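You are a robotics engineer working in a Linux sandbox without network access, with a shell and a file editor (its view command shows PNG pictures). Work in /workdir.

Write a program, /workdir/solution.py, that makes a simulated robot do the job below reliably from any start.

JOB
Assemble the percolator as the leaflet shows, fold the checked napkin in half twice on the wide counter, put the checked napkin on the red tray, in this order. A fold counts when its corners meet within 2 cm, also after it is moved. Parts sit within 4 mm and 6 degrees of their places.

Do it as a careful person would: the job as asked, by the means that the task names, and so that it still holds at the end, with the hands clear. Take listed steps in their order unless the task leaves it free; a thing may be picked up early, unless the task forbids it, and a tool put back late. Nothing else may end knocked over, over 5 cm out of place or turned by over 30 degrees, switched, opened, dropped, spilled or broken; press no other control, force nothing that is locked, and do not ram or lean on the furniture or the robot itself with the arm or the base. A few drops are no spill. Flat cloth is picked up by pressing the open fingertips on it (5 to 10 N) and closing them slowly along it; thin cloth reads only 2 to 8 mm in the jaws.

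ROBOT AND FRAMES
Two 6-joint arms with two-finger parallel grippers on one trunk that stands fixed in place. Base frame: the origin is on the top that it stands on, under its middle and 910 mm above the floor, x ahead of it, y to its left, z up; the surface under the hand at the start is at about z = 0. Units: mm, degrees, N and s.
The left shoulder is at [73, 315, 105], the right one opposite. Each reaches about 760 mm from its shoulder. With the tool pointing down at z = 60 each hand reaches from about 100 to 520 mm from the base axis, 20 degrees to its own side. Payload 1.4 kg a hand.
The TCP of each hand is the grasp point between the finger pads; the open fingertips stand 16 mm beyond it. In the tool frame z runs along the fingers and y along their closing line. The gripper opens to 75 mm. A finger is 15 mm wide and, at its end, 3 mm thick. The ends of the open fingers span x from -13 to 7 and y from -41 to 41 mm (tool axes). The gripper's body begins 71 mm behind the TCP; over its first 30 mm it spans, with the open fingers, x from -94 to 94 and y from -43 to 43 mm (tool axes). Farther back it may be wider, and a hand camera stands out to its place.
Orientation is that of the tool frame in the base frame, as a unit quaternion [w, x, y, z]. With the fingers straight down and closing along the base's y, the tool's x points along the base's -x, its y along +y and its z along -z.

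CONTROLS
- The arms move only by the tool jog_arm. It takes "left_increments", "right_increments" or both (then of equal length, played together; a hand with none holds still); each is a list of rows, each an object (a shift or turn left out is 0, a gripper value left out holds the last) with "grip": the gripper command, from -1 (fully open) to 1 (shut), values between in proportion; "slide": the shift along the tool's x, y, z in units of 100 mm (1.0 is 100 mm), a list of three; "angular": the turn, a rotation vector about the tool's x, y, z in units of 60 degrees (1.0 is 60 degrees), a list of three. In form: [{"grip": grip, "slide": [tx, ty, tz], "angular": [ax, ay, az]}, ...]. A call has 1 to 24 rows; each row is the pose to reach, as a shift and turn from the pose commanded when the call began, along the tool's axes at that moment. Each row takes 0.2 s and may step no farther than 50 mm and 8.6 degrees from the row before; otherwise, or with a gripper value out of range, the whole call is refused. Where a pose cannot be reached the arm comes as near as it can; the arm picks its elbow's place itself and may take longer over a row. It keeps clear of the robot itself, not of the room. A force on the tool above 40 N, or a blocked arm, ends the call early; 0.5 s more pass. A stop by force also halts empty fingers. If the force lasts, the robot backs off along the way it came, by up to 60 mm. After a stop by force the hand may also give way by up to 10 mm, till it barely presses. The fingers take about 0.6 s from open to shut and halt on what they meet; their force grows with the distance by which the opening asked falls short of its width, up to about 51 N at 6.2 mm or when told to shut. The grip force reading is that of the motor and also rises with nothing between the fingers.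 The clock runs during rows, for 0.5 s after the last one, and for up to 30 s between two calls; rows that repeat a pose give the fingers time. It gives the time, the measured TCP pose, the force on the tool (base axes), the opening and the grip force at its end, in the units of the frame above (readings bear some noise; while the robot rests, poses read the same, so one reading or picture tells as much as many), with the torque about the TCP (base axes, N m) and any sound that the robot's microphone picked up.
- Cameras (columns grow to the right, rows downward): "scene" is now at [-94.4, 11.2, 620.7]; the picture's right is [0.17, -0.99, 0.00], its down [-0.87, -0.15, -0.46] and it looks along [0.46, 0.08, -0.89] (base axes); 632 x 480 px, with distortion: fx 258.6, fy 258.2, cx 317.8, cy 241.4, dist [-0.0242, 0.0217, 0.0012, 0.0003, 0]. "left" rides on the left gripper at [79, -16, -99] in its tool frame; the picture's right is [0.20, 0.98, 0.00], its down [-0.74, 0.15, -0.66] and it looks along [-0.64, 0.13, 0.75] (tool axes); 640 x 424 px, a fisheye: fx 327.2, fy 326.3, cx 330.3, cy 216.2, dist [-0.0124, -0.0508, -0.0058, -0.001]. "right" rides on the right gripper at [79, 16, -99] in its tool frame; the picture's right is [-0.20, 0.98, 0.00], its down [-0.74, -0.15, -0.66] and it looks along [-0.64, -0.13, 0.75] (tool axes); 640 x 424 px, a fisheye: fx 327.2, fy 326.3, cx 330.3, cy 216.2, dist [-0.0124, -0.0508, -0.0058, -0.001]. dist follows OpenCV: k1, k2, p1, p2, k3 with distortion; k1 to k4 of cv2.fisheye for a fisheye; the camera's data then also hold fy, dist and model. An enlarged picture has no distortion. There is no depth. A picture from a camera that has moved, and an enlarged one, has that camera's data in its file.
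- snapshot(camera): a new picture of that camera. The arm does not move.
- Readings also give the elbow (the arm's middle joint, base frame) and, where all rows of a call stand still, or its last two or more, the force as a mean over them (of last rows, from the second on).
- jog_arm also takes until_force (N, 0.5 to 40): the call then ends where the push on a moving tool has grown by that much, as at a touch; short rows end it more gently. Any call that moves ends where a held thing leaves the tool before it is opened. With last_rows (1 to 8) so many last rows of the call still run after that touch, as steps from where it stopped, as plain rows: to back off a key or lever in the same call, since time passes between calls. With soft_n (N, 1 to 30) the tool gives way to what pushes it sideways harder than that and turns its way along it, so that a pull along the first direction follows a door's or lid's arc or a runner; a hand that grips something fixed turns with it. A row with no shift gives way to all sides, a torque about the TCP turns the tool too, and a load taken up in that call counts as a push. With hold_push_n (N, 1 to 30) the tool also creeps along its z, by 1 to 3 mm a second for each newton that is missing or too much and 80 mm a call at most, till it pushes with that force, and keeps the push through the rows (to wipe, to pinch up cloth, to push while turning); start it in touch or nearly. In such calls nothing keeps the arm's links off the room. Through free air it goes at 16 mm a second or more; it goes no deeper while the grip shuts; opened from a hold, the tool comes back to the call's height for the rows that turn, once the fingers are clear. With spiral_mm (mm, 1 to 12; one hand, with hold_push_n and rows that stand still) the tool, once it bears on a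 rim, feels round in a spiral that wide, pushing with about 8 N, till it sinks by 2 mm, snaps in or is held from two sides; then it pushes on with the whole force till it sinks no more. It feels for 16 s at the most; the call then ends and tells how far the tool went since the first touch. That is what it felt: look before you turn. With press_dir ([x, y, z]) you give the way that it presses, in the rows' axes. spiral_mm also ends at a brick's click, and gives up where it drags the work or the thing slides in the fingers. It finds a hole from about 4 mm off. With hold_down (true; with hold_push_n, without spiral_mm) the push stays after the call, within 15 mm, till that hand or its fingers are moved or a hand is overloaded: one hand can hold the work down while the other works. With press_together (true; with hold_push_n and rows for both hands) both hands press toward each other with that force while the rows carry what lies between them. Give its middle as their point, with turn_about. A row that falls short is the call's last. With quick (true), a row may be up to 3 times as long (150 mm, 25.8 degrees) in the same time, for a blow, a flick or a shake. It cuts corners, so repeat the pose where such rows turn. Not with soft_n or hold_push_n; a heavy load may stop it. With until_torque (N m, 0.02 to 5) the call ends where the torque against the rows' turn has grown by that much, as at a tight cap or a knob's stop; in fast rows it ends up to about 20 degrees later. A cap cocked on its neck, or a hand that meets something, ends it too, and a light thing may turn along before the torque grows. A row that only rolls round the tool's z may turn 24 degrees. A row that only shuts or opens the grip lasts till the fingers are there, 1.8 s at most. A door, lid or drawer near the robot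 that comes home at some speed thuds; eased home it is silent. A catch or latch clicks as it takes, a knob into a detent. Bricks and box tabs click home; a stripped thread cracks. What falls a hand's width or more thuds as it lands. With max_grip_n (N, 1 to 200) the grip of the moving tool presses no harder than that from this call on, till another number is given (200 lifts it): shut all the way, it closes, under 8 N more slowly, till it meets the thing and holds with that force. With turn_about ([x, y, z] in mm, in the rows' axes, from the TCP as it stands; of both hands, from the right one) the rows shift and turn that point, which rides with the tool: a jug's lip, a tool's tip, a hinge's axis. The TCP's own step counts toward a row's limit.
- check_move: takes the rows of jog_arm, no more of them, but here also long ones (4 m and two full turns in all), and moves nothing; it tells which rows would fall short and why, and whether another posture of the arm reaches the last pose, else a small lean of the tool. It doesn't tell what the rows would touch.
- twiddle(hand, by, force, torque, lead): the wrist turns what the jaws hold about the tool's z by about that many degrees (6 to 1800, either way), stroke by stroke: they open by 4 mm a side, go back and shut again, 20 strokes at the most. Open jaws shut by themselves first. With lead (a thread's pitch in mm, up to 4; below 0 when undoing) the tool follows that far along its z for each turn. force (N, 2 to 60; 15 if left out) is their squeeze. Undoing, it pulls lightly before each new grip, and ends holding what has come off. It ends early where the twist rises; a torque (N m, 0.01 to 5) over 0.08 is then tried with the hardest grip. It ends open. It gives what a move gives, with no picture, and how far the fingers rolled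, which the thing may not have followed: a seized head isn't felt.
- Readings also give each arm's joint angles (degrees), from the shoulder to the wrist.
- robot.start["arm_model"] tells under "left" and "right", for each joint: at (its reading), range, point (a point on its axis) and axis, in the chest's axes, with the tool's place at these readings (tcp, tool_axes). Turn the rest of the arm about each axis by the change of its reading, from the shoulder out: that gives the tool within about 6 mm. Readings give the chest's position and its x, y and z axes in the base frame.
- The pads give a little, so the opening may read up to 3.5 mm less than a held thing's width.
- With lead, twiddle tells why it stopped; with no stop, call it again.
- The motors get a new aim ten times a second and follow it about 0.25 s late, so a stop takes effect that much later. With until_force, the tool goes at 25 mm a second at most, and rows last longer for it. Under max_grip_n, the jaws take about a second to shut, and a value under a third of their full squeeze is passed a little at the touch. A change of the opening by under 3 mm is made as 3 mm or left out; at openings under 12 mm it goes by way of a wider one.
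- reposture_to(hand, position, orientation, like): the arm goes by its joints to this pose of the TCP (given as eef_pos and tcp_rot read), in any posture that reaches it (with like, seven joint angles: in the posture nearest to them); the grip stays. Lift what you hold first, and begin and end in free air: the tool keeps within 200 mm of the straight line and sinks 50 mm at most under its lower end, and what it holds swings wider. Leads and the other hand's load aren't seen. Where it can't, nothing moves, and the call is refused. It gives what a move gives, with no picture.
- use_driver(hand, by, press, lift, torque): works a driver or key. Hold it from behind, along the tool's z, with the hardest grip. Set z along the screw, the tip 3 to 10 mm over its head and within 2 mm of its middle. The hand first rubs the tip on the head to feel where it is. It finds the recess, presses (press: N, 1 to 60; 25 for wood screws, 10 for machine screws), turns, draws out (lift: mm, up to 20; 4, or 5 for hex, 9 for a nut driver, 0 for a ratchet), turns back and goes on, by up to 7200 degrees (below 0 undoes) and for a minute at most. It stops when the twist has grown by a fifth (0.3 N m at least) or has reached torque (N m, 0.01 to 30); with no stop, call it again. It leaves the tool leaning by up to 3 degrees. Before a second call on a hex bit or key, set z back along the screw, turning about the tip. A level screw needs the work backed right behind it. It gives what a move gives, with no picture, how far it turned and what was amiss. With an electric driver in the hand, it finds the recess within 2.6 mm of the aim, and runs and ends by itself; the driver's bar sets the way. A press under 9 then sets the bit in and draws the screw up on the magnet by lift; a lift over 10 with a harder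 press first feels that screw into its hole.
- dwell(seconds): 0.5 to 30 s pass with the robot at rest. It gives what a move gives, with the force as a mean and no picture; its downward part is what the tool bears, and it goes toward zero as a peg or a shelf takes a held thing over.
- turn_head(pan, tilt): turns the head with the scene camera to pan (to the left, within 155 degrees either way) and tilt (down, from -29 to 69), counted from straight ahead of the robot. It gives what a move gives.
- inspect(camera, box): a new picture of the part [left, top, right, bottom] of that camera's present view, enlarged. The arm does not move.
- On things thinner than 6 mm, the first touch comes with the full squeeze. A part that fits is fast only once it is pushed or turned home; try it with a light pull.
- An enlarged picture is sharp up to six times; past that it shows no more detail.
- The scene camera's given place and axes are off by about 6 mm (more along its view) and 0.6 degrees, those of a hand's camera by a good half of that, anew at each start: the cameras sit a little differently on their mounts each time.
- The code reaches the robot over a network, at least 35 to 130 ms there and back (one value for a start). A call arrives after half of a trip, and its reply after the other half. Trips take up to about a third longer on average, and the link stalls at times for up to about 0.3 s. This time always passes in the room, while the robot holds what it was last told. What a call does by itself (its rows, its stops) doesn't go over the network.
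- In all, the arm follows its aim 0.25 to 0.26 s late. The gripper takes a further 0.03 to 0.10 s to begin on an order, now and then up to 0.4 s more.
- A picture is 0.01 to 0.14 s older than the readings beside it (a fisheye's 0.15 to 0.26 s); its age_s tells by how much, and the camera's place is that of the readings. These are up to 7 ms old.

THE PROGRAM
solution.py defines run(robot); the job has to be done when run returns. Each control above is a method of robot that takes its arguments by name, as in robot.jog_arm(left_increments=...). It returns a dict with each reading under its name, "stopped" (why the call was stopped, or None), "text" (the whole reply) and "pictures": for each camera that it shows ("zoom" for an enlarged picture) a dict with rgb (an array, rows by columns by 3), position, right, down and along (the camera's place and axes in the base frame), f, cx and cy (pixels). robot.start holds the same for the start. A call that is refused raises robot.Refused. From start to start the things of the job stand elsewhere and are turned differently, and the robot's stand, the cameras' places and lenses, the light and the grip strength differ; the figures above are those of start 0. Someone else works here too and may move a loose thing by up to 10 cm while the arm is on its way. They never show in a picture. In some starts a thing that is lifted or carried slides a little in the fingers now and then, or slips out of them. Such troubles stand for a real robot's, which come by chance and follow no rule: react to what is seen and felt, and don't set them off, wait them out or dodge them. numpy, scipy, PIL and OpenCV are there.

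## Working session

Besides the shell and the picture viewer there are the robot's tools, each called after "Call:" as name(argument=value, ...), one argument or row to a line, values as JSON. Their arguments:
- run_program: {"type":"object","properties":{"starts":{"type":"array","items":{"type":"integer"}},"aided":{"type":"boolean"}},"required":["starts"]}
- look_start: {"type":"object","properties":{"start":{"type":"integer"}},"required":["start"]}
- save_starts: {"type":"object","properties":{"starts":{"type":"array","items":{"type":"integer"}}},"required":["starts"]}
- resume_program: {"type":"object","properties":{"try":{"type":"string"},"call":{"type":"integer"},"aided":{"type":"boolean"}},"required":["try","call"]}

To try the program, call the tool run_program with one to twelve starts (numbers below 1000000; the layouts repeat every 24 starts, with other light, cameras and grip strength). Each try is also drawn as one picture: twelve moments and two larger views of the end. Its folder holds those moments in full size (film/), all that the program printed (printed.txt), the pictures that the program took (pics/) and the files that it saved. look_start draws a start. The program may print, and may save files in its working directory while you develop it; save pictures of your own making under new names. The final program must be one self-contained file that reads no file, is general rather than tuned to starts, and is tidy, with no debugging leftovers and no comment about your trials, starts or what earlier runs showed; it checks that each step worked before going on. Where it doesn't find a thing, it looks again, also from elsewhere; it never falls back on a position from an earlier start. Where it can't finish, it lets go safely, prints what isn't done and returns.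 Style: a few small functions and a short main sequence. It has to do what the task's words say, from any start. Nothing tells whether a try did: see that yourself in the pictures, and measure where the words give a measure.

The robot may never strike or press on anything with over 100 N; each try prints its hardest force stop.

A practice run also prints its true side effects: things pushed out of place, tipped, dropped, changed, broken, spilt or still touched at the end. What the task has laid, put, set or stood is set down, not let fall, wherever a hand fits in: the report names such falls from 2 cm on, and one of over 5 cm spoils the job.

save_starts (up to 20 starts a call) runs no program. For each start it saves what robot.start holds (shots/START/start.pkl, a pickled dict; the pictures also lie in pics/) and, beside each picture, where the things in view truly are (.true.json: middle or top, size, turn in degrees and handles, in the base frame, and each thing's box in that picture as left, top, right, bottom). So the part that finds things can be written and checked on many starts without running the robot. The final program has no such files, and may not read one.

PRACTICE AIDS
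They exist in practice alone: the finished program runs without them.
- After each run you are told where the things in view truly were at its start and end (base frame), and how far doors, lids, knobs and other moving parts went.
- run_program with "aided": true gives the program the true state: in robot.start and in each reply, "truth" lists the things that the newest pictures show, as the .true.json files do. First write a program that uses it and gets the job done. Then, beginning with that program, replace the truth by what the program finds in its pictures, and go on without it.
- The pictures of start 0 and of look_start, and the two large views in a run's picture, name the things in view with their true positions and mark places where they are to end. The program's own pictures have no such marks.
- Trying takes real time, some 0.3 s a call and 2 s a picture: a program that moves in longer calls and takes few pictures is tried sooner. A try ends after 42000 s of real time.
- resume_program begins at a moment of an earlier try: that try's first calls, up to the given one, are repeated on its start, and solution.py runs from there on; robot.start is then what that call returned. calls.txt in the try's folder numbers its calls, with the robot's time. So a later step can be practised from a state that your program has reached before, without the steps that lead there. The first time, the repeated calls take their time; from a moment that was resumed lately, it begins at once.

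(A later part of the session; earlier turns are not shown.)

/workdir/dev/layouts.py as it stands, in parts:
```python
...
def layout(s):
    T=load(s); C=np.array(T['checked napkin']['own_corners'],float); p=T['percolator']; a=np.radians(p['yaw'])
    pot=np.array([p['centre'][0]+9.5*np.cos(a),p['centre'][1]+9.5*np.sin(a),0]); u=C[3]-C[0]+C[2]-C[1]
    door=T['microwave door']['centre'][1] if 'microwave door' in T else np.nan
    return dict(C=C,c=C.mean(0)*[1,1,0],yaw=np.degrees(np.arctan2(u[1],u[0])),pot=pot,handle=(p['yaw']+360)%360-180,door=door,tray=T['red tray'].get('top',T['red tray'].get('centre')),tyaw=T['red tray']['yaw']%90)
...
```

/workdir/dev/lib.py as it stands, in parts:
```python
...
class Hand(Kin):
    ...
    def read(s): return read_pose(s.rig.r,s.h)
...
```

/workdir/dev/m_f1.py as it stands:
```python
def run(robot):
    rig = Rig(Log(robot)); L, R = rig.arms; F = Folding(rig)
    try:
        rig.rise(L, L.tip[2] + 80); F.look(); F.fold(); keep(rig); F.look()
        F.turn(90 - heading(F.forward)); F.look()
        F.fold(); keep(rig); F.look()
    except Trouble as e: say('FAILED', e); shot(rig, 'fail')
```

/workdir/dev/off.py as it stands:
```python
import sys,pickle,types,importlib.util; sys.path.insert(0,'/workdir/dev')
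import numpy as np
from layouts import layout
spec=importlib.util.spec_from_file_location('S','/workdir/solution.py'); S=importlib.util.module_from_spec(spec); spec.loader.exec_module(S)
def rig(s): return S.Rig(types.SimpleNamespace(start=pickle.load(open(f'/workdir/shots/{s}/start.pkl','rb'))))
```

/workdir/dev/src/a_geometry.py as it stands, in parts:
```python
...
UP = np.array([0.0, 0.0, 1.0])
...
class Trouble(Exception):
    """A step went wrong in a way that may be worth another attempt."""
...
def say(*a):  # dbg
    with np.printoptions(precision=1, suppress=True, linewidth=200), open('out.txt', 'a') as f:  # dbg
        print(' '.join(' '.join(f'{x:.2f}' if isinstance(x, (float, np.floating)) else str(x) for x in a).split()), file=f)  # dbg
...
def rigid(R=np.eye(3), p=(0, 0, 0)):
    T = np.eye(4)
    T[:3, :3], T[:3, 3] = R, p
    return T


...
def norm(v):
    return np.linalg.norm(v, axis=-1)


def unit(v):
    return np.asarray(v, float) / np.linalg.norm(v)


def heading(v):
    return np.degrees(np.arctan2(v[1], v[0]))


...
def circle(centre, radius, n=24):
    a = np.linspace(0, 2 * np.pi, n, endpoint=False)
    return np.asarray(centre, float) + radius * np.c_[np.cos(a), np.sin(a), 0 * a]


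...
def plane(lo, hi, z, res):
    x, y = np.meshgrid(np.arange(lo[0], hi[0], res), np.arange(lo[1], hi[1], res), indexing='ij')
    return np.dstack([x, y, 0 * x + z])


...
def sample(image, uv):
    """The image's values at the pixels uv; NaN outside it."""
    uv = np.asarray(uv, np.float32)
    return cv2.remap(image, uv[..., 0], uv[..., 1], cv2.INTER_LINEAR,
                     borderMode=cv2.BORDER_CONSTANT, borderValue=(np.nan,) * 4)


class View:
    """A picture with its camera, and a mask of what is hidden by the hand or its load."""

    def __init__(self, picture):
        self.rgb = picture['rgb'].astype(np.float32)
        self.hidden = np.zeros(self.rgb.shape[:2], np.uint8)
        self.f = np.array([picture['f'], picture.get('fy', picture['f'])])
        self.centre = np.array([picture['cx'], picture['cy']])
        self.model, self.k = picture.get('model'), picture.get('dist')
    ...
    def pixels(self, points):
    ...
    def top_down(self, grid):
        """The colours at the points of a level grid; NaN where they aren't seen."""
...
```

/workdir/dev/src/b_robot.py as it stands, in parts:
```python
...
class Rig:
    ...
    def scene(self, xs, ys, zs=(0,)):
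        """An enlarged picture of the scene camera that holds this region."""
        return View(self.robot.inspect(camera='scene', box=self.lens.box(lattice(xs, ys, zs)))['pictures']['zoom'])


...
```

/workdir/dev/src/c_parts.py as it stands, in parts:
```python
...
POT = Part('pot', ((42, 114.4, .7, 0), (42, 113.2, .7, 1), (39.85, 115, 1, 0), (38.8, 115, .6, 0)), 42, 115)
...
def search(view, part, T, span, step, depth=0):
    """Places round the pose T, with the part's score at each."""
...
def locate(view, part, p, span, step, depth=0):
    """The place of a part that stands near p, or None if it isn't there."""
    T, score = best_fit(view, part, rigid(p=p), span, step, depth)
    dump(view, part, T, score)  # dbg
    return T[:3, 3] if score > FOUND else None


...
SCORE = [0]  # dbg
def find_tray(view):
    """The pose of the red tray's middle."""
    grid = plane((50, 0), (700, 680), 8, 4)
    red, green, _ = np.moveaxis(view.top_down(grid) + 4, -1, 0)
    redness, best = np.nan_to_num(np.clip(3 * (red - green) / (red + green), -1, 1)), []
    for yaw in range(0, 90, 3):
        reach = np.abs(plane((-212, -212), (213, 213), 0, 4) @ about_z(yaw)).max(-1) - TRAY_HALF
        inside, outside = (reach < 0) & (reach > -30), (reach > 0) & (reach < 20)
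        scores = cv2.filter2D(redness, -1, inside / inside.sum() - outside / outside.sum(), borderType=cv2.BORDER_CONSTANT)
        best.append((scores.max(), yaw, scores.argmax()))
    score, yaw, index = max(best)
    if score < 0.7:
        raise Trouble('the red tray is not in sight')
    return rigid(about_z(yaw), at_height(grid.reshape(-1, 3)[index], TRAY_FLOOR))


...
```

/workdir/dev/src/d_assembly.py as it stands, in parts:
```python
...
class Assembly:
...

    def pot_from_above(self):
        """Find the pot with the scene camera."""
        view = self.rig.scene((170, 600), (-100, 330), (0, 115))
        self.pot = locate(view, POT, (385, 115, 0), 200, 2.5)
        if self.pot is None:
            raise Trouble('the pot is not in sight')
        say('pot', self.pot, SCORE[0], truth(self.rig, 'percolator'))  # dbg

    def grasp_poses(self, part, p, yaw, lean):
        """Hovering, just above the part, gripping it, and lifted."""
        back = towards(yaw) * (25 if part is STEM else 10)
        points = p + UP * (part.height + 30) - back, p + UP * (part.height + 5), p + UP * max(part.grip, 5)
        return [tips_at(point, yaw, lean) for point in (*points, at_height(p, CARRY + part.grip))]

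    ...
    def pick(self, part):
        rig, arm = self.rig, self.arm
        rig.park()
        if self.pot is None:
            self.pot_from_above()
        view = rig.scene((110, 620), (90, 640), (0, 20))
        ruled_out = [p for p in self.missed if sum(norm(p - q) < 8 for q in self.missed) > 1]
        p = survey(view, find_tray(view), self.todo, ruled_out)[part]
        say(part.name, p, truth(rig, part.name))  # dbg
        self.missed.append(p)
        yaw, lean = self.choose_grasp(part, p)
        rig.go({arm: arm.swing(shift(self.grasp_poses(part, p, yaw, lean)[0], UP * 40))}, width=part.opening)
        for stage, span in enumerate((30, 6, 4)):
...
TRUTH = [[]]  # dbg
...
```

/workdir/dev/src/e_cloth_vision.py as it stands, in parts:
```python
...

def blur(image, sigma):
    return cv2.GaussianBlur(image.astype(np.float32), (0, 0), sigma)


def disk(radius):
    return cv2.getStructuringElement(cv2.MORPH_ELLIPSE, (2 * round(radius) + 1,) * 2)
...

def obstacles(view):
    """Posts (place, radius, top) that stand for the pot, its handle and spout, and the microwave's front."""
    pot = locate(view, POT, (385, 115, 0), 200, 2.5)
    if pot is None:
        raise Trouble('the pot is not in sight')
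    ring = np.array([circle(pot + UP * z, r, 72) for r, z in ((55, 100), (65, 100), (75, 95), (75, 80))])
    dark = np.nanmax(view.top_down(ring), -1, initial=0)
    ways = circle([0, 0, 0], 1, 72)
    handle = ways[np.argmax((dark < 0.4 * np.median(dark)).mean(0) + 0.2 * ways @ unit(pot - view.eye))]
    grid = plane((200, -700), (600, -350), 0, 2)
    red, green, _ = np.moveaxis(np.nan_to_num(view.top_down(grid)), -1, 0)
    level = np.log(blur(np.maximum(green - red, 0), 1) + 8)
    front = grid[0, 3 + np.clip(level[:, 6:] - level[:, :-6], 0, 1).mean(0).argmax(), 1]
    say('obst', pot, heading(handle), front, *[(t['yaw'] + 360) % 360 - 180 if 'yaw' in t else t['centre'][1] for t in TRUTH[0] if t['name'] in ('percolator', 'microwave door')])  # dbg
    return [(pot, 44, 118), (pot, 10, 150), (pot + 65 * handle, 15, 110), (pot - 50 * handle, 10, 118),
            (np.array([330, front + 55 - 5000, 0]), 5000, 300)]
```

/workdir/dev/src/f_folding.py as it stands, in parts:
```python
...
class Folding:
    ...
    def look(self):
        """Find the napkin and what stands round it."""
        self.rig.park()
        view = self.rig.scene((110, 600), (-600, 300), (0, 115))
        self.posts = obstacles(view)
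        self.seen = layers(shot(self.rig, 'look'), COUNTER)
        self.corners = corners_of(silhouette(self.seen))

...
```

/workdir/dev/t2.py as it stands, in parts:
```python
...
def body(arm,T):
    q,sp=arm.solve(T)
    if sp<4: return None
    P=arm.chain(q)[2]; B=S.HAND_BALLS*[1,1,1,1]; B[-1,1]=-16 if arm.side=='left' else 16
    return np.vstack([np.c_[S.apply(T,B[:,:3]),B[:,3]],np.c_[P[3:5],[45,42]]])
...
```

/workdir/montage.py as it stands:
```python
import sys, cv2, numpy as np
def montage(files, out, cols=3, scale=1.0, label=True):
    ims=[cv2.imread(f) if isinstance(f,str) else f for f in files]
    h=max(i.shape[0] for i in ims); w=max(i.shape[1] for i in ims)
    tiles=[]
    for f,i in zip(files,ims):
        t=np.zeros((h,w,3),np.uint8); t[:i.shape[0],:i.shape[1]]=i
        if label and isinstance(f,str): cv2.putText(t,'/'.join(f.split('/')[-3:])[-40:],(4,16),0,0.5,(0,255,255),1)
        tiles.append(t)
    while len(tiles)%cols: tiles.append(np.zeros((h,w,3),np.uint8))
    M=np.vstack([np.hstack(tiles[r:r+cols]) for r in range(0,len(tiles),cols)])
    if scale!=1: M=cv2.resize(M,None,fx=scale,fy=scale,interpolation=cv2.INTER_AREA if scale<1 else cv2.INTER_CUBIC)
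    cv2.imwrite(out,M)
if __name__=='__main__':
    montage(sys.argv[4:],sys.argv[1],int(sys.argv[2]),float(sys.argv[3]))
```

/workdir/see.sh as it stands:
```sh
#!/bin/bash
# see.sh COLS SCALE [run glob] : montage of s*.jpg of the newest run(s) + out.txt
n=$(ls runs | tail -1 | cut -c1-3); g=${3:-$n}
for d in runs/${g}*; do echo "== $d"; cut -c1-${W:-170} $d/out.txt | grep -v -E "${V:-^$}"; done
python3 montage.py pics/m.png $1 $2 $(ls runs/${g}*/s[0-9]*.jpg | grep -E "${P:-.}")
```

Call:
run_program(
  starts=[4,0,19],
  aided=true,
)

```text
start 4: the program ran to its end; ended at 115 s after 72 calls; force stops 0; side effects: none; picture: runs/029_start4/film.png
truly, at the start (base frame, mm): percolator middle [410.0, 139.0, 58.0], turned -155.0 degrees; pump stem middle [406.0, 322.0, 56.0], turned -88.0 degrees; coil spring middle [348.0, 385.0, 12.0], turned -88.0 degrees; coffee strainer middle [408.0, 449.0, 22.0], turned -88.0 degrees; spreader disc middle [276.0, 445.0, 10.0], turned -88.0 degrees; percolator lid middle [288.0, 321.0, 24.0], turned -88.0 degrees; checked napkin middle [375.0, -202.0, 0.0], its own corners [[186.0, -38.0, 1.0], [214.0, -380.0, 1.0], [555.0, -359.0, 1.0], [527.0, -17.0, 1.0]], 100% lying open; wide counter top [400.0, 20.0, 0.0], turned -90.0 degrees; red tray top [344.0, 381.0, 4.0], turned -88.0 degrees; red tray middle [344.0, 381.0, 6.0], turned -88.0 degrees; microwave door middle [481.0, -543.0, 144.0], turned to 0.0 degrees (shut 0.0, open 100.0); orange t-shirt middle [195.0, 744.0, 2.0], its own corners (two of the hem, then the upper outer ends) [[362.0, 975.0, 2.0], [29.0, 975.0, 2.0], [-57.0, 629.0, 3.0], [447.0, 629.0, 3.0]], the middle of its top edge [195.0, 541.0, 2.0], 100% lying open; microwave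 time dial middle [236.0, -518.0, 149.0], turned to 0.0 degrees (shut 0.0, open 330.0); microwave stop button middle [258.0, -527.0, 47.0], slid to -0.0 (shut 0.0, open 2.0); microwave start button middle [214.0, -527.0, 47.0], slid to -0.0 (shut 0.0, open 2.0); microwave turntable middle [472.0, -713.0, 49.0], turned to 0.0 degrees (shut 0.0, open 90.0)
truly, at the end (base frame, mm): percolator middle [410.0, 139.0, 58.0], turned -155.0 degrees; pump stem middle [406.0, 322.0, 56.0], turned -88.0 degrees; coil spring middle [348.0, 385.0, 12.0], turned -88.0 degrees; coffee strainer middle [408.0, 449.0, 22.0], turned -88.0 degrees; spreader disc middle [276.0, 445.0, 10.0], turned -88.0 degrees; percolator lid middle [288.0, 321.0, 24.0], turned -88.0 degrees; checked napkin middle [347.0, -213.0, 7.0], its own corners [[378.0, -162.0, 1.0], [446.0, -192.0, 1.0], [422.0, -127.0, 17.0], [418.0, -116.0, 1.0]], 30% lying open; wide counter top [400.0, 20.0, 0.0], turned -90.0 degrees; red tray top [344.0, 381.0, 4.0], turned -88.0 degrees; microwave time dial middle [236.0, -518.0, 149.0], turned to 0.0 degrees (shut 0.0, open 330.0); microwave door middle [481.0, -543.0, 144.0], turned to 0.0 degrees (shut 0.0, open 100.0); red tray middle [344.0, 381.0, 6.0], turned -88.0 degrees; microwave stop button middle [258.0, -527.0, 47.0], slid to -0.0 (shut 0.0, open 2.0); microwave start button middle [214.0, -527.0, 47.0], slid to -0.0 (shut 0.0, open 2.0); glass dish middle [425.0, -728.0, 296.0], turned 180.0 degrees
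truly, parts that move: microwave door turns from 0 (shut) to 100 (open) degrees: 0 at the start, 0 to 0 on the way, 0 at the end; microwave time dial turns from 0 (shut) to 330 (open) degrees: 0 at the start, 0 to 0 on the way, 0 at the end; microwave stop button slides from 0 (shut) to 2 (open) mm: -0 at the start, -0 to -0 on the way, -0 at the end; microwave start button slides from 0 (shut) to 2 (open) mm: -0 at the start, -0 to -0 on the way, -0 at the end; microwave turntable turns from 0 (shut) to 90 (open) degrees: 0 at the start, 0 to 0 on the way, 0 at the end; toaster cancel button slides from 0 (shut) to 2 (open) mm: -0 at the start, -0 to -0 on the way, -0 at the end; toaster browning dial turns from 0 (shut) to 250 (open) degrees: 100 at the start, 100 to 100 on the way, 100 at the end; toaster lever slides from 0 (shut) to 76 (open) mm: -0 at the start, -0 to -0 on the way, -0 at the end

start 0: the program ran to its end; ended at 110 s after 69 calls; force stops 0; side effects: none; picture: runs/029_start0/film.png
truly, at the start (base frame, mm): percolator middle [365.0, 108.0, 58.0], turned 176.0 degrees; pump stem middle [224.0, 380.0, 56.0], turned 122.0 degrees; coil spring middle [305.0, 354.0, 12.0], turned 122.0 degrees; coffee strainer middle [285.0, 269.0, 22.0], turned 122.0 degrees; spreader disc middle [397.0, 338.0, 10.0], turned 122.0 degrees; percolator lid middle [326.0, 440.0, 24.0], turned 122.0 degrees; checked napkin middle [422.0, -206.0, 0.0], its own corners [[238.0, -36.0, 1.0], [255.0, -379.0, 1.0], [597.0, -368.0, 1.0], [579.0, -26.0, 1.0]], 100% lying open; wide counter top [400.0, 70.0, 0.0], turned -90.0 degrees; red tray top [307.0, 360.0, 4.0], turned 122.0 degrees; red tray middle [307.0, 360.0, 6.0], turned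 122.0 degrees; microwave door middle [481.0, -493.0, 144.0], turned to 0.0 degrees (shut 0.0, open 100.0); microwave time dial middle [236.0, -468.0, 149.0], turned to 0.0 degrees (shut 0.0, open 330.0); microwave stop button middle [258.0, -477.0, 47.0], slid to -0.0 (shut 0.0, open 2.0); microwave start button middle [214.0, -477.0, 47.0], slid to -0.0 (shut 0.0, open 2.0); orange t-shirt middle [195.0, 794.0, 2.0], its own corners (two of the hem, then the upper outer ends) [[362.0, 1025.0, 2.0], [29.0, 1025.0, 2.0], [-57.0, 679.0, 3.0], [447.0, 679.0, 3.0]], the middle of its top edge [195.0, 591.0, 2.0], 100% lying open; microwave turntable middle [472.0, -663.0, 49.0], turned to 0.0 degrees (shut 0.0, open 90.0)
truly, at the end (base frame, mm): percolator middle [365.0, 108.0, 58.0], turned 176.0 degrees; pump stem middle [224.0, 380.0, 56.0], turned 122.0 degrees; coil spring middle [305.0, 354.0, 12.0], turned 122.0 degrees; coffee strainer middle [285.0, 269.0, 22.0], turned 122.0 degrees; spreader disc middle [397.0, 338.0, 10.0], turned 122.0 degrees; percolator lid middle [326.0, 440.0, 24.0], turned 122.0 degrees; checked napkin middle [350.0, -206.0, 6.0], its own corners [[422.0, -141.0, 1.0], [444.0, -169.0, 22.0], [428.0, -141.0, 13.0], [425.0, -110.0, 1.0]], 29% lying open; wide counter top [400.0, 70.0, 0.0], turned -90.0 degrees; red tray top [307.0, 360.0, 4.0], turned 122.0 degrees; microwave time dial middle [236.0, -468.0, 149.0], turned to 0.0 degrees (shut 0.0, open 330.0); microwave door middle [481.0, -493.0, 144.0], turned to 0.0 degrees (shut 0.0, open 100.0); microwave stop button middle [258.0, -477.0, 47.0], slid to -0.0 (shut 0.0, open 2.0); microwave start button middle [214.0, -477.0, 47.0], slid to -0.0 (shut 0.0, open 2.0); red tray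 middle [307.0, 360.0, 6.0], turned 122.0 degrees; glass dish middle [425.0, -678.0, 296.0], turned 180.0 degrees
truly, parts that move: microwave door turns from 0 (shut) to 100 (open) degrees: 0 at the start, 0 to 0 on the way, 0 at the end; microwave time dial turns from 0 (shut) to 330 (open) degrees: 0 at the start, 0 to 0 on the way, 0 at the end; microwave stop button slides from 0 (shut) to 2 (open) mm: -0 at the start, -0 to -0 on the way, -0 at the end; microwave start button slides from 0 (shut) to 2 (open) mm: -0 at the start, -0 to -0 on the way, -0 at the end; microwave turntable turns from 0 (shut) to 90 (open) degrees: 0 at the start, 0 to 0 on the way, 0 at the end; toaster cancel button slides from 0 (shut) to 2 (open) mm: -0 at the start, -0 to -0 on the way, -0 at the end; toaster browning dial turns from 0 (shut) to 250 (open) degrees: 100 at the start, 100 to 100 on the way, 100 at the end; toaster lever slides from 0 (shut) to 76 (open) mm: -0 at the start, -0 to -0 on the way, -0 at the end

start 19: the program ran to its end; ended at 111 s after 69 calls; force stops 0; side effects: none; picture: runs/029_start19/film.png
truly, at the start (base frame, mm): percolator middle [388.0, 103.0, 58.0], turned 166.0 degrees; pump stem middle [425.0, 286.0, 56.0], turned -82.0 degrees; coil spring middle [360.0, 342.0, 12.0], turned -82.0 degrees; coffee strainer middle [413.0, 412.0, 22.0], turned -82.0 degrees; spreader disc middle [282.0, 393.0, 10.0], turned -82.0 degrees; percolator lid middle [308.0, 271.0, 24.0], turned -82.0 degrees; checked napkin middle [341.0, -131.0, 0.0], its own corners [[161.0, 43.0, 1.0], [171.0, -301.0, 1.0], [512.0, -297.0, 1.0], [503.0, 46.0, 1.0]], 100% lying open; wide counter top [400.0, 70.0, 0.0], turned -90.0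 degrees; red tray top [357.0, 337.0, 4.0], turned -82.0 degrees; red tray middle [357.0, 337.0, 6.0], turned -82.0 degrees; microwave door middle [481.0, -493.0, 144.0], turned to 0.0 degrees (shut 0.0, open 100.0); microwave time dial middle [236.0, -468.0, 149.0], turned to 0.0 degrees (shut 0.0, open 330.0); microwave stop button middle [258.0, -477.0, 47.0], slid to -0.0 (shut 0.0, open 2.0); percolator leaflet middle [654.0, 266.0, 133.0], turned -99.0 degrees; microwave start button middle [214.0, -477.0, 47.0], slid to -0.0 (shut 0.0, open 2.0); microwave turntable middle [472.0, -663.0, 49.0], turned to 0.0 degrees (shut 0.0, open 90.0)
truly, at the end (base frame, mm): percolator middle [388.0, 103.0, 58.0], turned 166.0 degrees; pump stem middle [425.0, 286.0, 56.0], turned -82.0 degrees; coil spring middle [360.0, 342.0, 12.0], turned -82.0 degrees; coffee strainer middle [413.0, 412.0, 22.0], turned -82.0 degrees; spreader disc middle [282.0, 393.0, 10.0], turned -82.0 degrees; percolator lid middle [308.0, 271.0, 24.0], turned -82.0 degrees; checked napkin middle [335.0, -184.0, 5.0], its own corners [[429.0, -106.0, 1.0], [432.0, -115.0, 3.0], [410.0, -101.0, 2.0], [423.0, -132.0, 1.0]], 27% lying open; red tray top [357.0, 337.0, 4.0], turned -82.0 degrees; microwave time dial middle [236.0, -468.0, 149.0], turned to 0.0 degrees (shut 0.0, open 330.0); microwave door middle [481.0, -493.0, 144.0], turned to 0.0 degrees (shut 0.0, open 100.0); microwave stop button middle [258.0, -477.0, 47.0], slid to -0.0 (shut 0.0, open 2.0); microwave start button middle [214.0, -477.0, 47.0], slid to -0.0 (shut 0.0, open 2.0); red tray middle [357.0, 337.0, 6.0], turned -82.0 degrees; glass dish middle [425.0, -678.0, 296.0], turned 180.0 degrees; percolator leaflet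 middle [654.0, 266.0, 133.0], turned -99.0 degrees
truly, parts that move: microwave door turns from 0 (shut) to 100 (open) degrees: 0 at the start, 0 to 0 on the way, 0 at the end; microwave time dial turns from 0 (shut) to 330 (open) degrees: 0 at the start, 0 to 0 on the way, 0 at the end; microwave stop button slides from 0 (shut) to 2 (open) mm: -0 at the start, -0 to -0 on the way, -0 at the end; microwave start button slides from 0 (shut) to 2 (open) mm: -0 at the start, -0 to -0 on the way, -0 at the end; microwave turntable turns from 0 (shut) to 90 (open) degrees: 0 at the start, 0 to 0 on the way, 0 at the end; toaster cancel button slides from 0 (shut) to 2 (open) mm: -0 at the start, -0 to -0 on the way, -0 at the end; toaster browning dial turns from 0 (shut) to 250 (open) degrees: 100 at the start, 100 to 100 on the way, 100 at the end
```

```bash
cd /workdir && V="^mount" W=150 P="start4|start19" ./see.sh 5 0.42
```

```text
== runs/029_start0
obst [353.4 115.8 0. ] -5.00 -476 -4.00 -493.00
look [[238,-36,1],[255,-379,1],[597,-368,1],[579,-26,1]] [343. 342. 342. 341.] [489. 479.] z 3.00 # 4
stances [ 5. -1.5 -12. ] [-15. -1.5 0. ] 11.71 (np.float64(335.9415375965359), np.float64(335.2966843047643))
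cal l [-9. 7. -1. 3. -1. 2.] 0.98 1.00
cal r [-9. 16. -2. -1. -1. -2.] 0.99 1.00
cal l [ 0. 1. 0. 0. -0. 1.] 0.97 0.99
cal r [ 1. 1. 2. -0. -0. 0.] 0.98 0.99
pinch 2.00 1.80
free [138. 139.7] [146.1 142.7] 21
down [ 2.1 0.8 -2.6] [2.5 1.1 0.1]
obst [353.4 115.8 0. ] -5.00 -476 -4.00 -493.00
look [[429,-9,1],[431,-353,1],[433,-358,2],[428,-15,2]] [344. 5. 343. 6.] [349. 338.] z 17.00 # 33
obst [353.5 115.8 0. ] -5.00 -476 -4.00 -493.00
look [[196,-49,1],[502,-200,1],[507,-202,2],[201,-52,2]] [341. 5. 341. 6.] [347. 335.] z 17.00 # 43
stances [20. -1.5 0. ] [25. -1.5 0. ] 26.04 (np.float64(338.2779345376295), np.float64(164.3459125554051))
cal l [-1. 0. -3. 1. -1. 0.] 0.90 0.97
cal r [ 1. -2. -2. -0. -0. -0.] 0.93 1.00
cal l [2. 1. 2. 0. 0. 0.] 0.90 0.96
cal r [ 2. -1. 0. 0. -0. -0.] 0.83 0.98
NOTE None ['left hand out of reach, approached as far as the arm can: row 3 (row 3: joint 4 at its end (1 is at the shoulder); short by 0.0 mm and 0.0
pinch 1.80 2.40
free [146.7 131.5] [151.9 112. ] 57
down [ 2.8 -2.2 2.3] [4. 3.1 4.7]
NOTE None ["left hand out of reach, approached as far as the arm can: row 1 (row 1: the arm can't take that pose from this posture; short by 0.0 mm an
obst [353.4 115.8 0. ] -5.00 -476 -4.00 -493.00
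look [[422,-141,1],[444,-169,22],[428,-141,13],[425,-110,1]] [41. 33. 33. 31.] [13. 65.] z 29.00 # 69
== runs/029_start19
obst [231.5 226.1 0. ] 35.00 -480 -14.00 -493.00
look [[161,43,1],[171,-301,1],[512,-297,1],[503,46,1]] [344. 341. 343. 342.] [489. 480.] z 3.00 # 4
stances [ 0. -1.5 0. ] [ 0. -1.5 0. ] 45.84 (np.float64(336.63064280552555), np.float64(337.48365250601967))
cal l [-4. -5. -8. -2. -3. -3.] 0.98 1.00
cal r [-5. 7. -5. 1. -0. -2.] 0.98 1.00
cal l [ 1. 1. 1. -0. 0. 0.] 0.97 0.99
cal r [ 1. 1. 2. 0. -0. 0.] 0.97 0.99
pinch 2.00 2.00
free [156.1 71. ] [144.6 130.4] 20
down [3.6 2.3 0.8] [6.9 1. 0.3]
obst [231.5 226.2 0. ] 35.00 -480 -14.00 -493.00
look [[445,13,1],[430,-330,1],[433,-321,2],[410,22,1]] [343. 10. 344. 36.] [334. 353.] z 16.00 # 32
obst [231.6 226. 0. ] 35.00 -480 -14.00 -493.00
look [[171,-37,1],[502,-122,1],[492,-117,2],[155,-70,1]] [342. 11. 340. 37.] [331. 351.] z 16.00 # 42
stances [20. -1.5 0. ] [25. -1.5 0. ] 41.99 (np.float64(334.3926423418503), np.float64(173.9411753024258))
cal l [-0. -0. -1. 1. -1. 0.] 0.88 0.98
cal r [ 0. -2. -2. 0. 0. 0.] 0.91 0.99
cal l [ 2. 2. 1. 0. -0. 0.] 0.87 0.97
cal r [ 1. -1. 1. 0. -0. -0.] 0.80 0.98
pinch 2.20 2.50
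free [116.6 118.4] [140.8 110.2] 57
down [ 4.2 -9.6 7.6] [ 3.4 -1.1 6.8]
obst [376.1 110. 0. ] -15.00 -480 -14.00 -493.00
look [[429,-106,1],[432,-115,3],[410,-101,2],[423,-132,1]] [10. 26. 34. 27.] [20. 19.] z 31.00 # 69
== runs/029_start4
obst [410.6 142.1 0. ] -135.00 -530 25.00 -543.00
look [[186,-38,1],[214,-380,1],[555,-359,1],[527,-17,1]] [343. 342. 343. 342.] [489. 479.] z 3.00 # 4
stances [ 0. -1.5 0. ] [ 0. -1.5 0. ] 13.03 (np.float64(338.71459118403), np.float64(340.7416359854542))
cal l [-6. 10. 0. -1. 3. 6.] 0.97 0.99
cal r [ 0. 10. 2. 0. -7. 3.] 0.98 0.99
NOTE None ['left hand out of reach, approached as far as the arm can: row 5 (row 5: joint 4 at its end (1 is at the shoulder); short by 11.0 mm and 2.
cal l [-0. 3. -3. -0. -0. 0.] 0.97 0.99
cal r [ 0. 1. -2. 0. -0. 0.] 0.96 0.97
pinch 1.90 1.80
free [143.2 132.2] [149. 147.6] 21
down [ 1. -0.6 -1.9] [9.4 2.8 2.6]
obst [410.5 142. 0. ] -130.00 -530 25.00 -543.00
look [[416,-16,1],[432,-356,1],[434,-364,2],[416,-20,2]] [340. 8. 344. 4.] [348. 336.] z 17.00 # 33
obst [410.6 142.1 0. ] -125.00 -530 25.00 -543.00
look [[262,-2,1],[505,-238,1],[511,-242,2],[265,-6,2]] [339. 7. 341. 5.] [346. 334.] z 17.00 # 45
stances [35. -1.5 12. ] [20. -1.5 0. ] 39.70 (np.float64(332.69649340482965), np.float64(167.76866860447757))
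tight 0 80 [-20. 50. 0.] [50. 0. 0.] -4.39
tight 0 130 [-20. 50. 0.] [50. 0. 0.] -4.60
tight 0 240 [-20. 50. 0.] [50. 0. 0.] -5.14
cal l [-0. 2. -4. -0. 0. -1.] 0.95 0.99
cal r [ 3. -3. 3. -0. -0. -0.] 0.94 1.00
cal l [ 1. -1. 2. 0. -0. -0.] 0.80 0.94
cal r [ 0. 0. -1. 0. 0. 0.] 0.80 0.99
pinch 1.80 2.20
free [131.6 61.3] [144.4 119.8] 60
tight 0 70 [-20. 50. 0.] [50. 0. 0.] -7.13
tight 0 110 [-20. 50. 0.] [50. 0. 0.] -7.06
tight 0 166.35 [-20. 50. 0.] [50. 10. 0.] -12.63
NOTE None ['right hand out of reach, approached as far as the arm can: row 13 (row 13: the arm would meet the other arm; short by 11.0 mm and 2.0 degr
down [ 4.7 -5.5 7.3] [ 9.4 -0.5 4.5]
obst [410.6 142.1 0. ] -130.00 -530 25.00 -543.00
look [[378,-162,1],[446,-192,1],[422,-127,17],[418,-116,1]] [74. 71. 20. 61.] [58. 81.] z 25.00 # 72
```

View /workdir/pics/m.png

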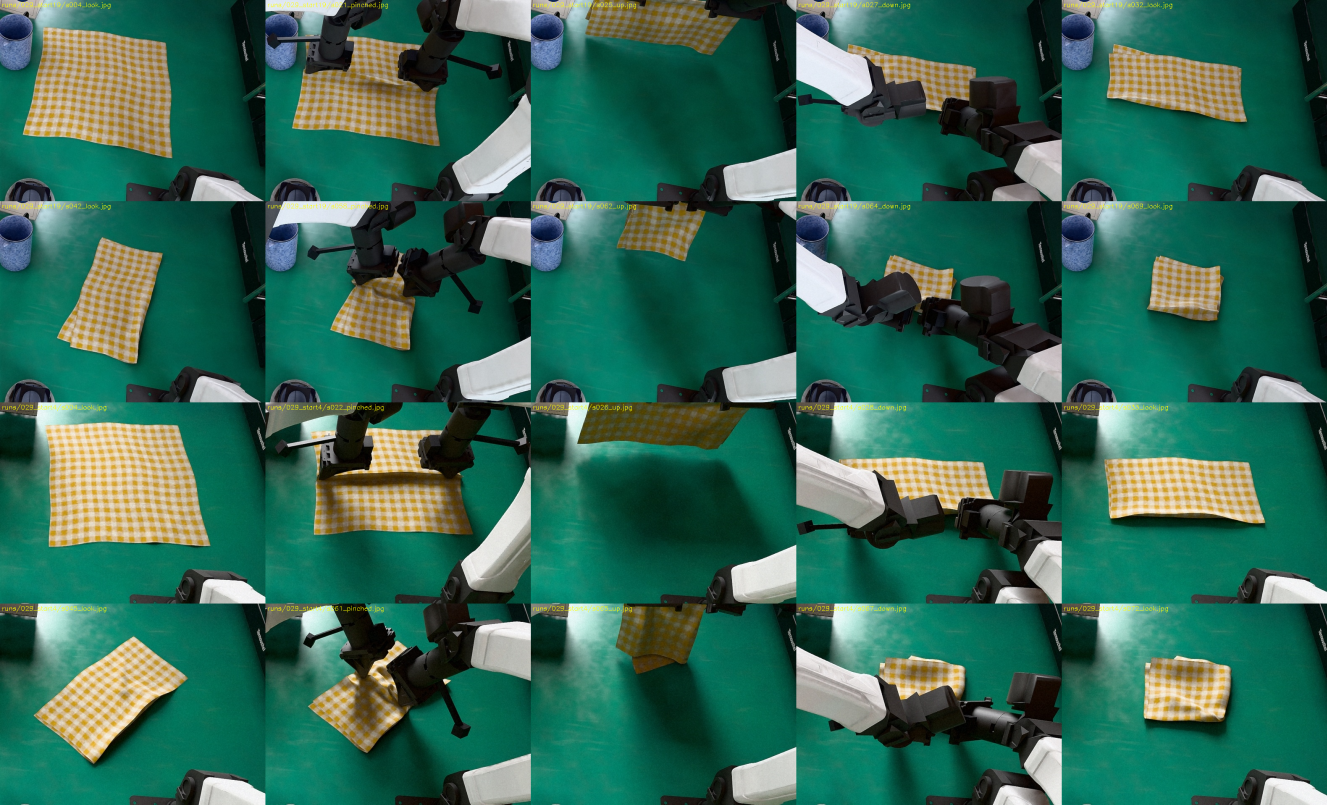

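```bash
cd /workdir && ls runs/029_start0/pics | grep -v json | tr '\n' ' ' | tail -c 500; python3 - <<'E'
import cv2,glob,numpy as np
ims=[]
for s,a in ((0,56),(19,56),(4,59)):
    row=[]
    for k,side in ((a,'left'),(a+1,'right')):
        f=glob.glob(f'runs/029_start{s}/pics/{k:03d}_{side}.png'); im=cv2.imread(f[0])[130:330,190:470]; row.append(cv2.resize(im,None,fx=1.5,fy=1.5))
    im=cv2.imread(glob.glob(f'runs/029_start{s}/s06*_up.jpg')[0]); h,w=im.shape[:2]; row.append(cv2.resize(im[:h*2//5,w//5:w*3//4],(420,300)))
    ims.append(np.hstack(row))
cv2.imwrite('pics/m.png',np.vstack(ims))
E
```

```text
000_left.png 000_right.png 000_scene.png 003_zoom.png 004_zoom.png 009_left.png 010_right.png 011_left.png 012_right.png 014_left.png 015_right.png 024_left.png 025_right.png 026_zoom.png 032_zoom.png 034_zoom.png 040_zoom.png 041_zoom.png 053_zoom.png 054_zoom.png 058_left.png 059_right.png 061_left.png 062_right.png 070_left.png 071_right.png 072_zoom.png 077_zoom.png 080_zoom.png 085_zoom.png 086_zoom.png Traceback (most recent call last):
  File "<stdin>", line 6, in <module>
IndexError: list index out of range
```

View /workdir/pics/m.png

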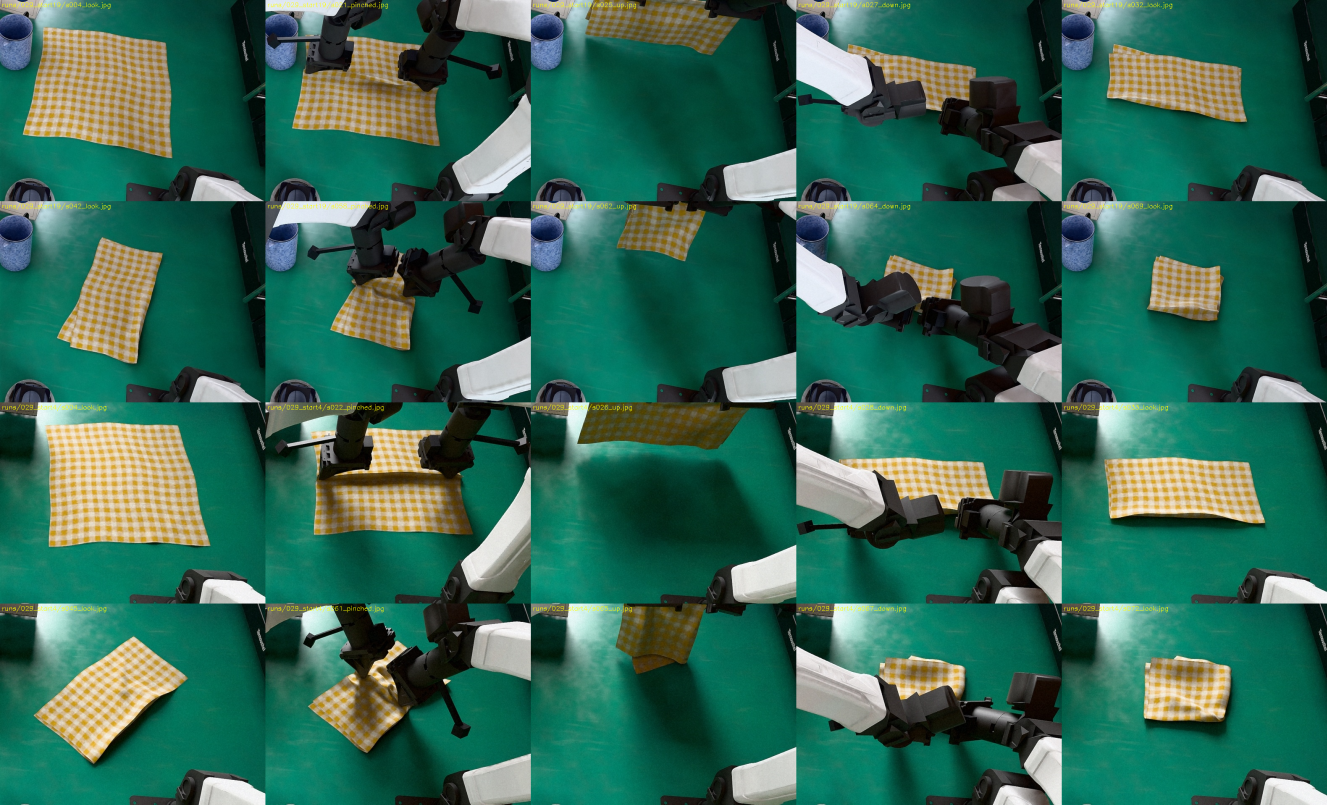

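```bash
cd /workdir && python3 - <<'E'
import cv2,glob,numpy as np
ims=[]
for s in (0,19,4):
    row=[]
    for side in ('left','right'):
        f=sorted(glob.glob(f'runs/029_start{s}/pics/*_{side}.png')); im=cv2.imread(f[-1])[110:330,150:500]; row.append(cv2.resize(im,None,fx=1.3,fy=1.3))
    im=cv2.imread(glob.glob(f'runs/029_start{s}/s06*_up.jpg')[0]); h,w=im.shape[:2]; row.append(cv2.resize(im[:h*2//5,w//5:w*3//4],(420,row[0].shape[0])))
    ims.append(np.hstack(row))
cv2.imwrite('pics/m.png',np.vstack(ims))
E
```

```text
(no output)
```

View /workdir/pics/m.png

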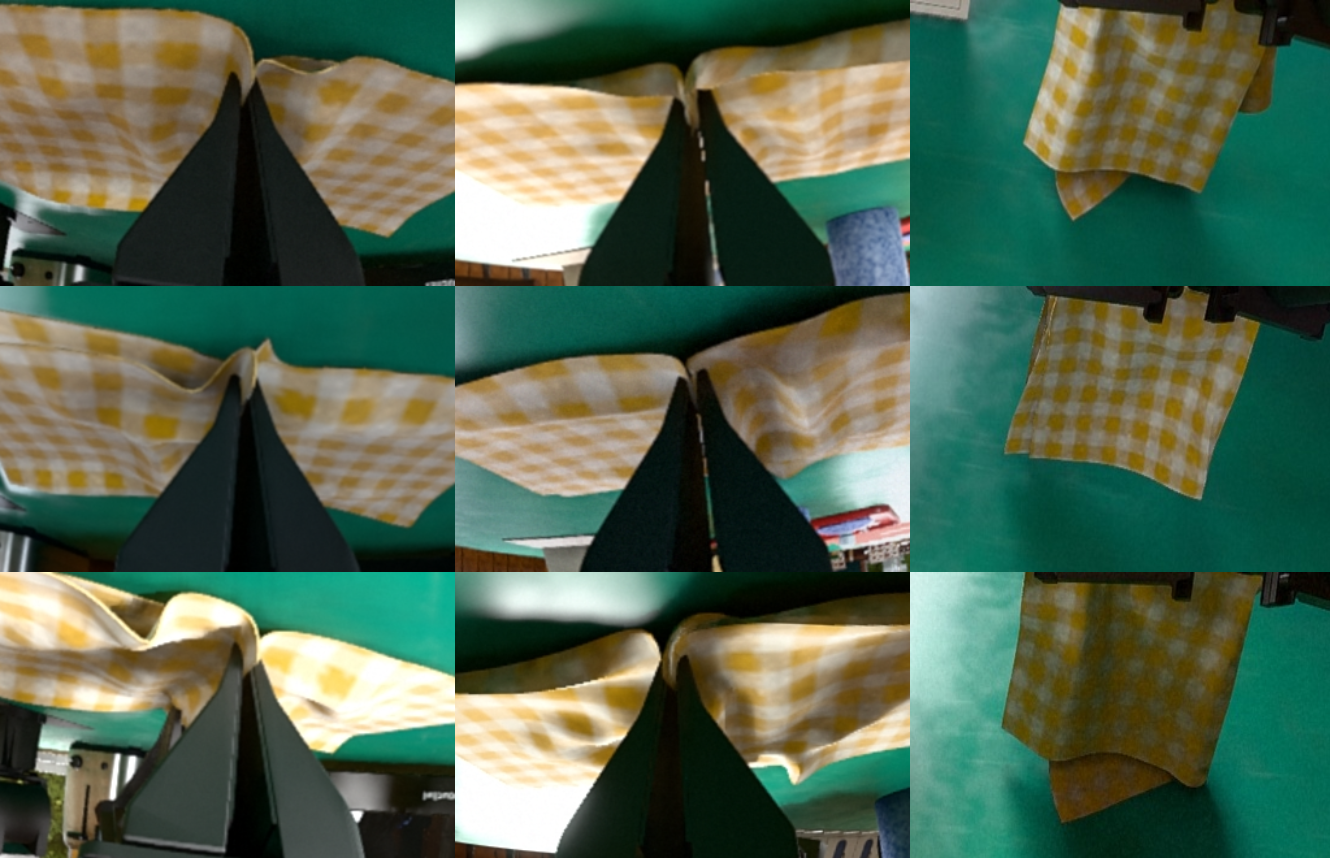

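```bash
cd /workdir && python3 - <<'E'
p='dev/src/c_parts.py'; s=open(p).read()
s=s.replace('''def find_tray(view):''','''def find_pot(rig):
    """The pot's place, and the scene camera's picture of it: a round rim over a blue body."""
    view = rig.scene((170, 600), (-100, 330), (0, 115))
    places, scores = search(view, POT, rigid(p=(385, 115, 0)), 200, 2.5)
    red, green, blue = np.moveaxis(sample(blur(view.rgb, 3), view.pixels(places[:, None] + UP[None] * [[20], [50], [80]])), -1, 0)
    scores += 0.3 * np.mean((blue > 1.1 * red) & (blue > green), 1)
    pot = locate(view, POT, places[scores.argmax()], 5, 1.5)
    if pot is None:
        raise Trouble('the pot is not in sight')
    return pot, view


def find_tray(view):''')
open(p,'w').write(s)
p='dev/src/e_cloth_vision.py'; s=open(p).read()
b='''def blur(image, sigma):
    return cv2.GaussianBlur(image.astype(np.float32), (0, 0), sigma)


'''
s=s.replace(b,'')
a=s.index("def obstacles(view)")
s=s[:a]+'''def obstacles(rig):
    """Posts (place, radius, top) that stand for the pot, its knob, handle and spout, and the microwave's front."""
    pot, view = find_pot(rig)
    ways = circle([0, 0, 0], 1, 72)
    ring = view.top_down(np.array([pot + r * ways + UP * z for r, z in ((55, 100), (65, 100), (75, 95), (75, 80))])) + 4
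    black = (ring.max(-1) < 0.6 * np.nanmedian(ring.max(-1))) & (ring[..., 0] > 0.5 * ring[..., 1])
    handle = ways[np.argmax(black.mean(0) + 0.2 * ways @ unit(pot - view.eye))]
    grid = plane((200, -700), (600, -350), 0, 2)
    red, green, _ = np.moveaxis(np.nan_to_num(rig.scene((200, 600), (-700, -350)).top_down(grid)), -1, 0)
    level = np.log(blur(np.maximum(green - red, 0), 1) + 8)
    front = grid[0, 3 + np.clip(level[:, 6:] - level[:, :-6], 0, 1).mean(0).argmax(), 1]
    say('obst', pot, heading(handle), front, *[(t['yaw'] + 360) % 360 - 180 if 'yaw' in t else t['centre'][1] for t in TRUTH[0] if t['name'] in ('percolator', 'microwave door')])  # dbg
    return [(pot, 44, 118), (pot, 10, 150), (pot + 65 * handle, 15, 110), (pot - 50 * handle, 10, 118),
            (np.array([330, front + 45 - 5000, 0]), 5000, 300)]


'''
open(p,'w').write(s)
p='dev/src/a_geometry.py'; s=open(p).read()
s=s.replace("class View:",b+"class View:"); open(p,'w').write(s)
p='dev/src/d_assembly.py'; s=open(p).read()
a=s.index("    def pot_from_above"); e=s.index("    def grasp_poses")
s=s[:a]+s[e:]
s=s.replace("self.pot_from_above()","self.pot = find_pot(rig)[0]"); open(p,'w').write(s)
p='dev/src/f_folding.py'; s=open(p).read()
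s=s.replace("""        view = self.rig.scene((110, 600), (-600, 300), (0, 115))
        self.posts = obstacles(view)
""","""        self.posts = self.posts or obstacles(self.rig)
"""); open(p,'w').write(s)
E
python3 dev/build.py dev/m_lib.py dev/m_f1.py; cat > dev/t5.py <<'E'
from off import *
S.say=lambda *a:0; S.dump=lambda *a:0; o=[]
for s in range(24):
    r=rig(s); l=layout(s); r.scene=lambda *a: r.lens
    try: P=S.obstacles(r); o.append(f"{s}:{S.norm(P[0][0]-l['pot']):.0f},{(S.heading(P[2][0]-P[0][0])-l['handle']+180)%360-180:.0f},{P[-1][0][1]+4955-l['door']:.0f}")
    except S.Trouble: o.append(f'{s}:none')
print(*o)
E
cd dev; python3 t5.py
```

```text
1108 lines
0:7,19,15 1:12,2,-5 2:11,3,33 3:10,171,1 4:13,-10,11 5:7,-2,-5 6:12,1,23 7:17,63,19 8:16,-40,-1 9:2,16,1 10:12,-1,-5 11:10,-0,-3 12:12,6,13 13:13,-6,9 14:14,-4,-9 15:22,12,1 16:3,3,99 17:7,131,-13 18:21,1,13 19:7,-1,13 20:11,-70,15 21:10,1,5 22:4,-12,7 23:13,-4,5
```

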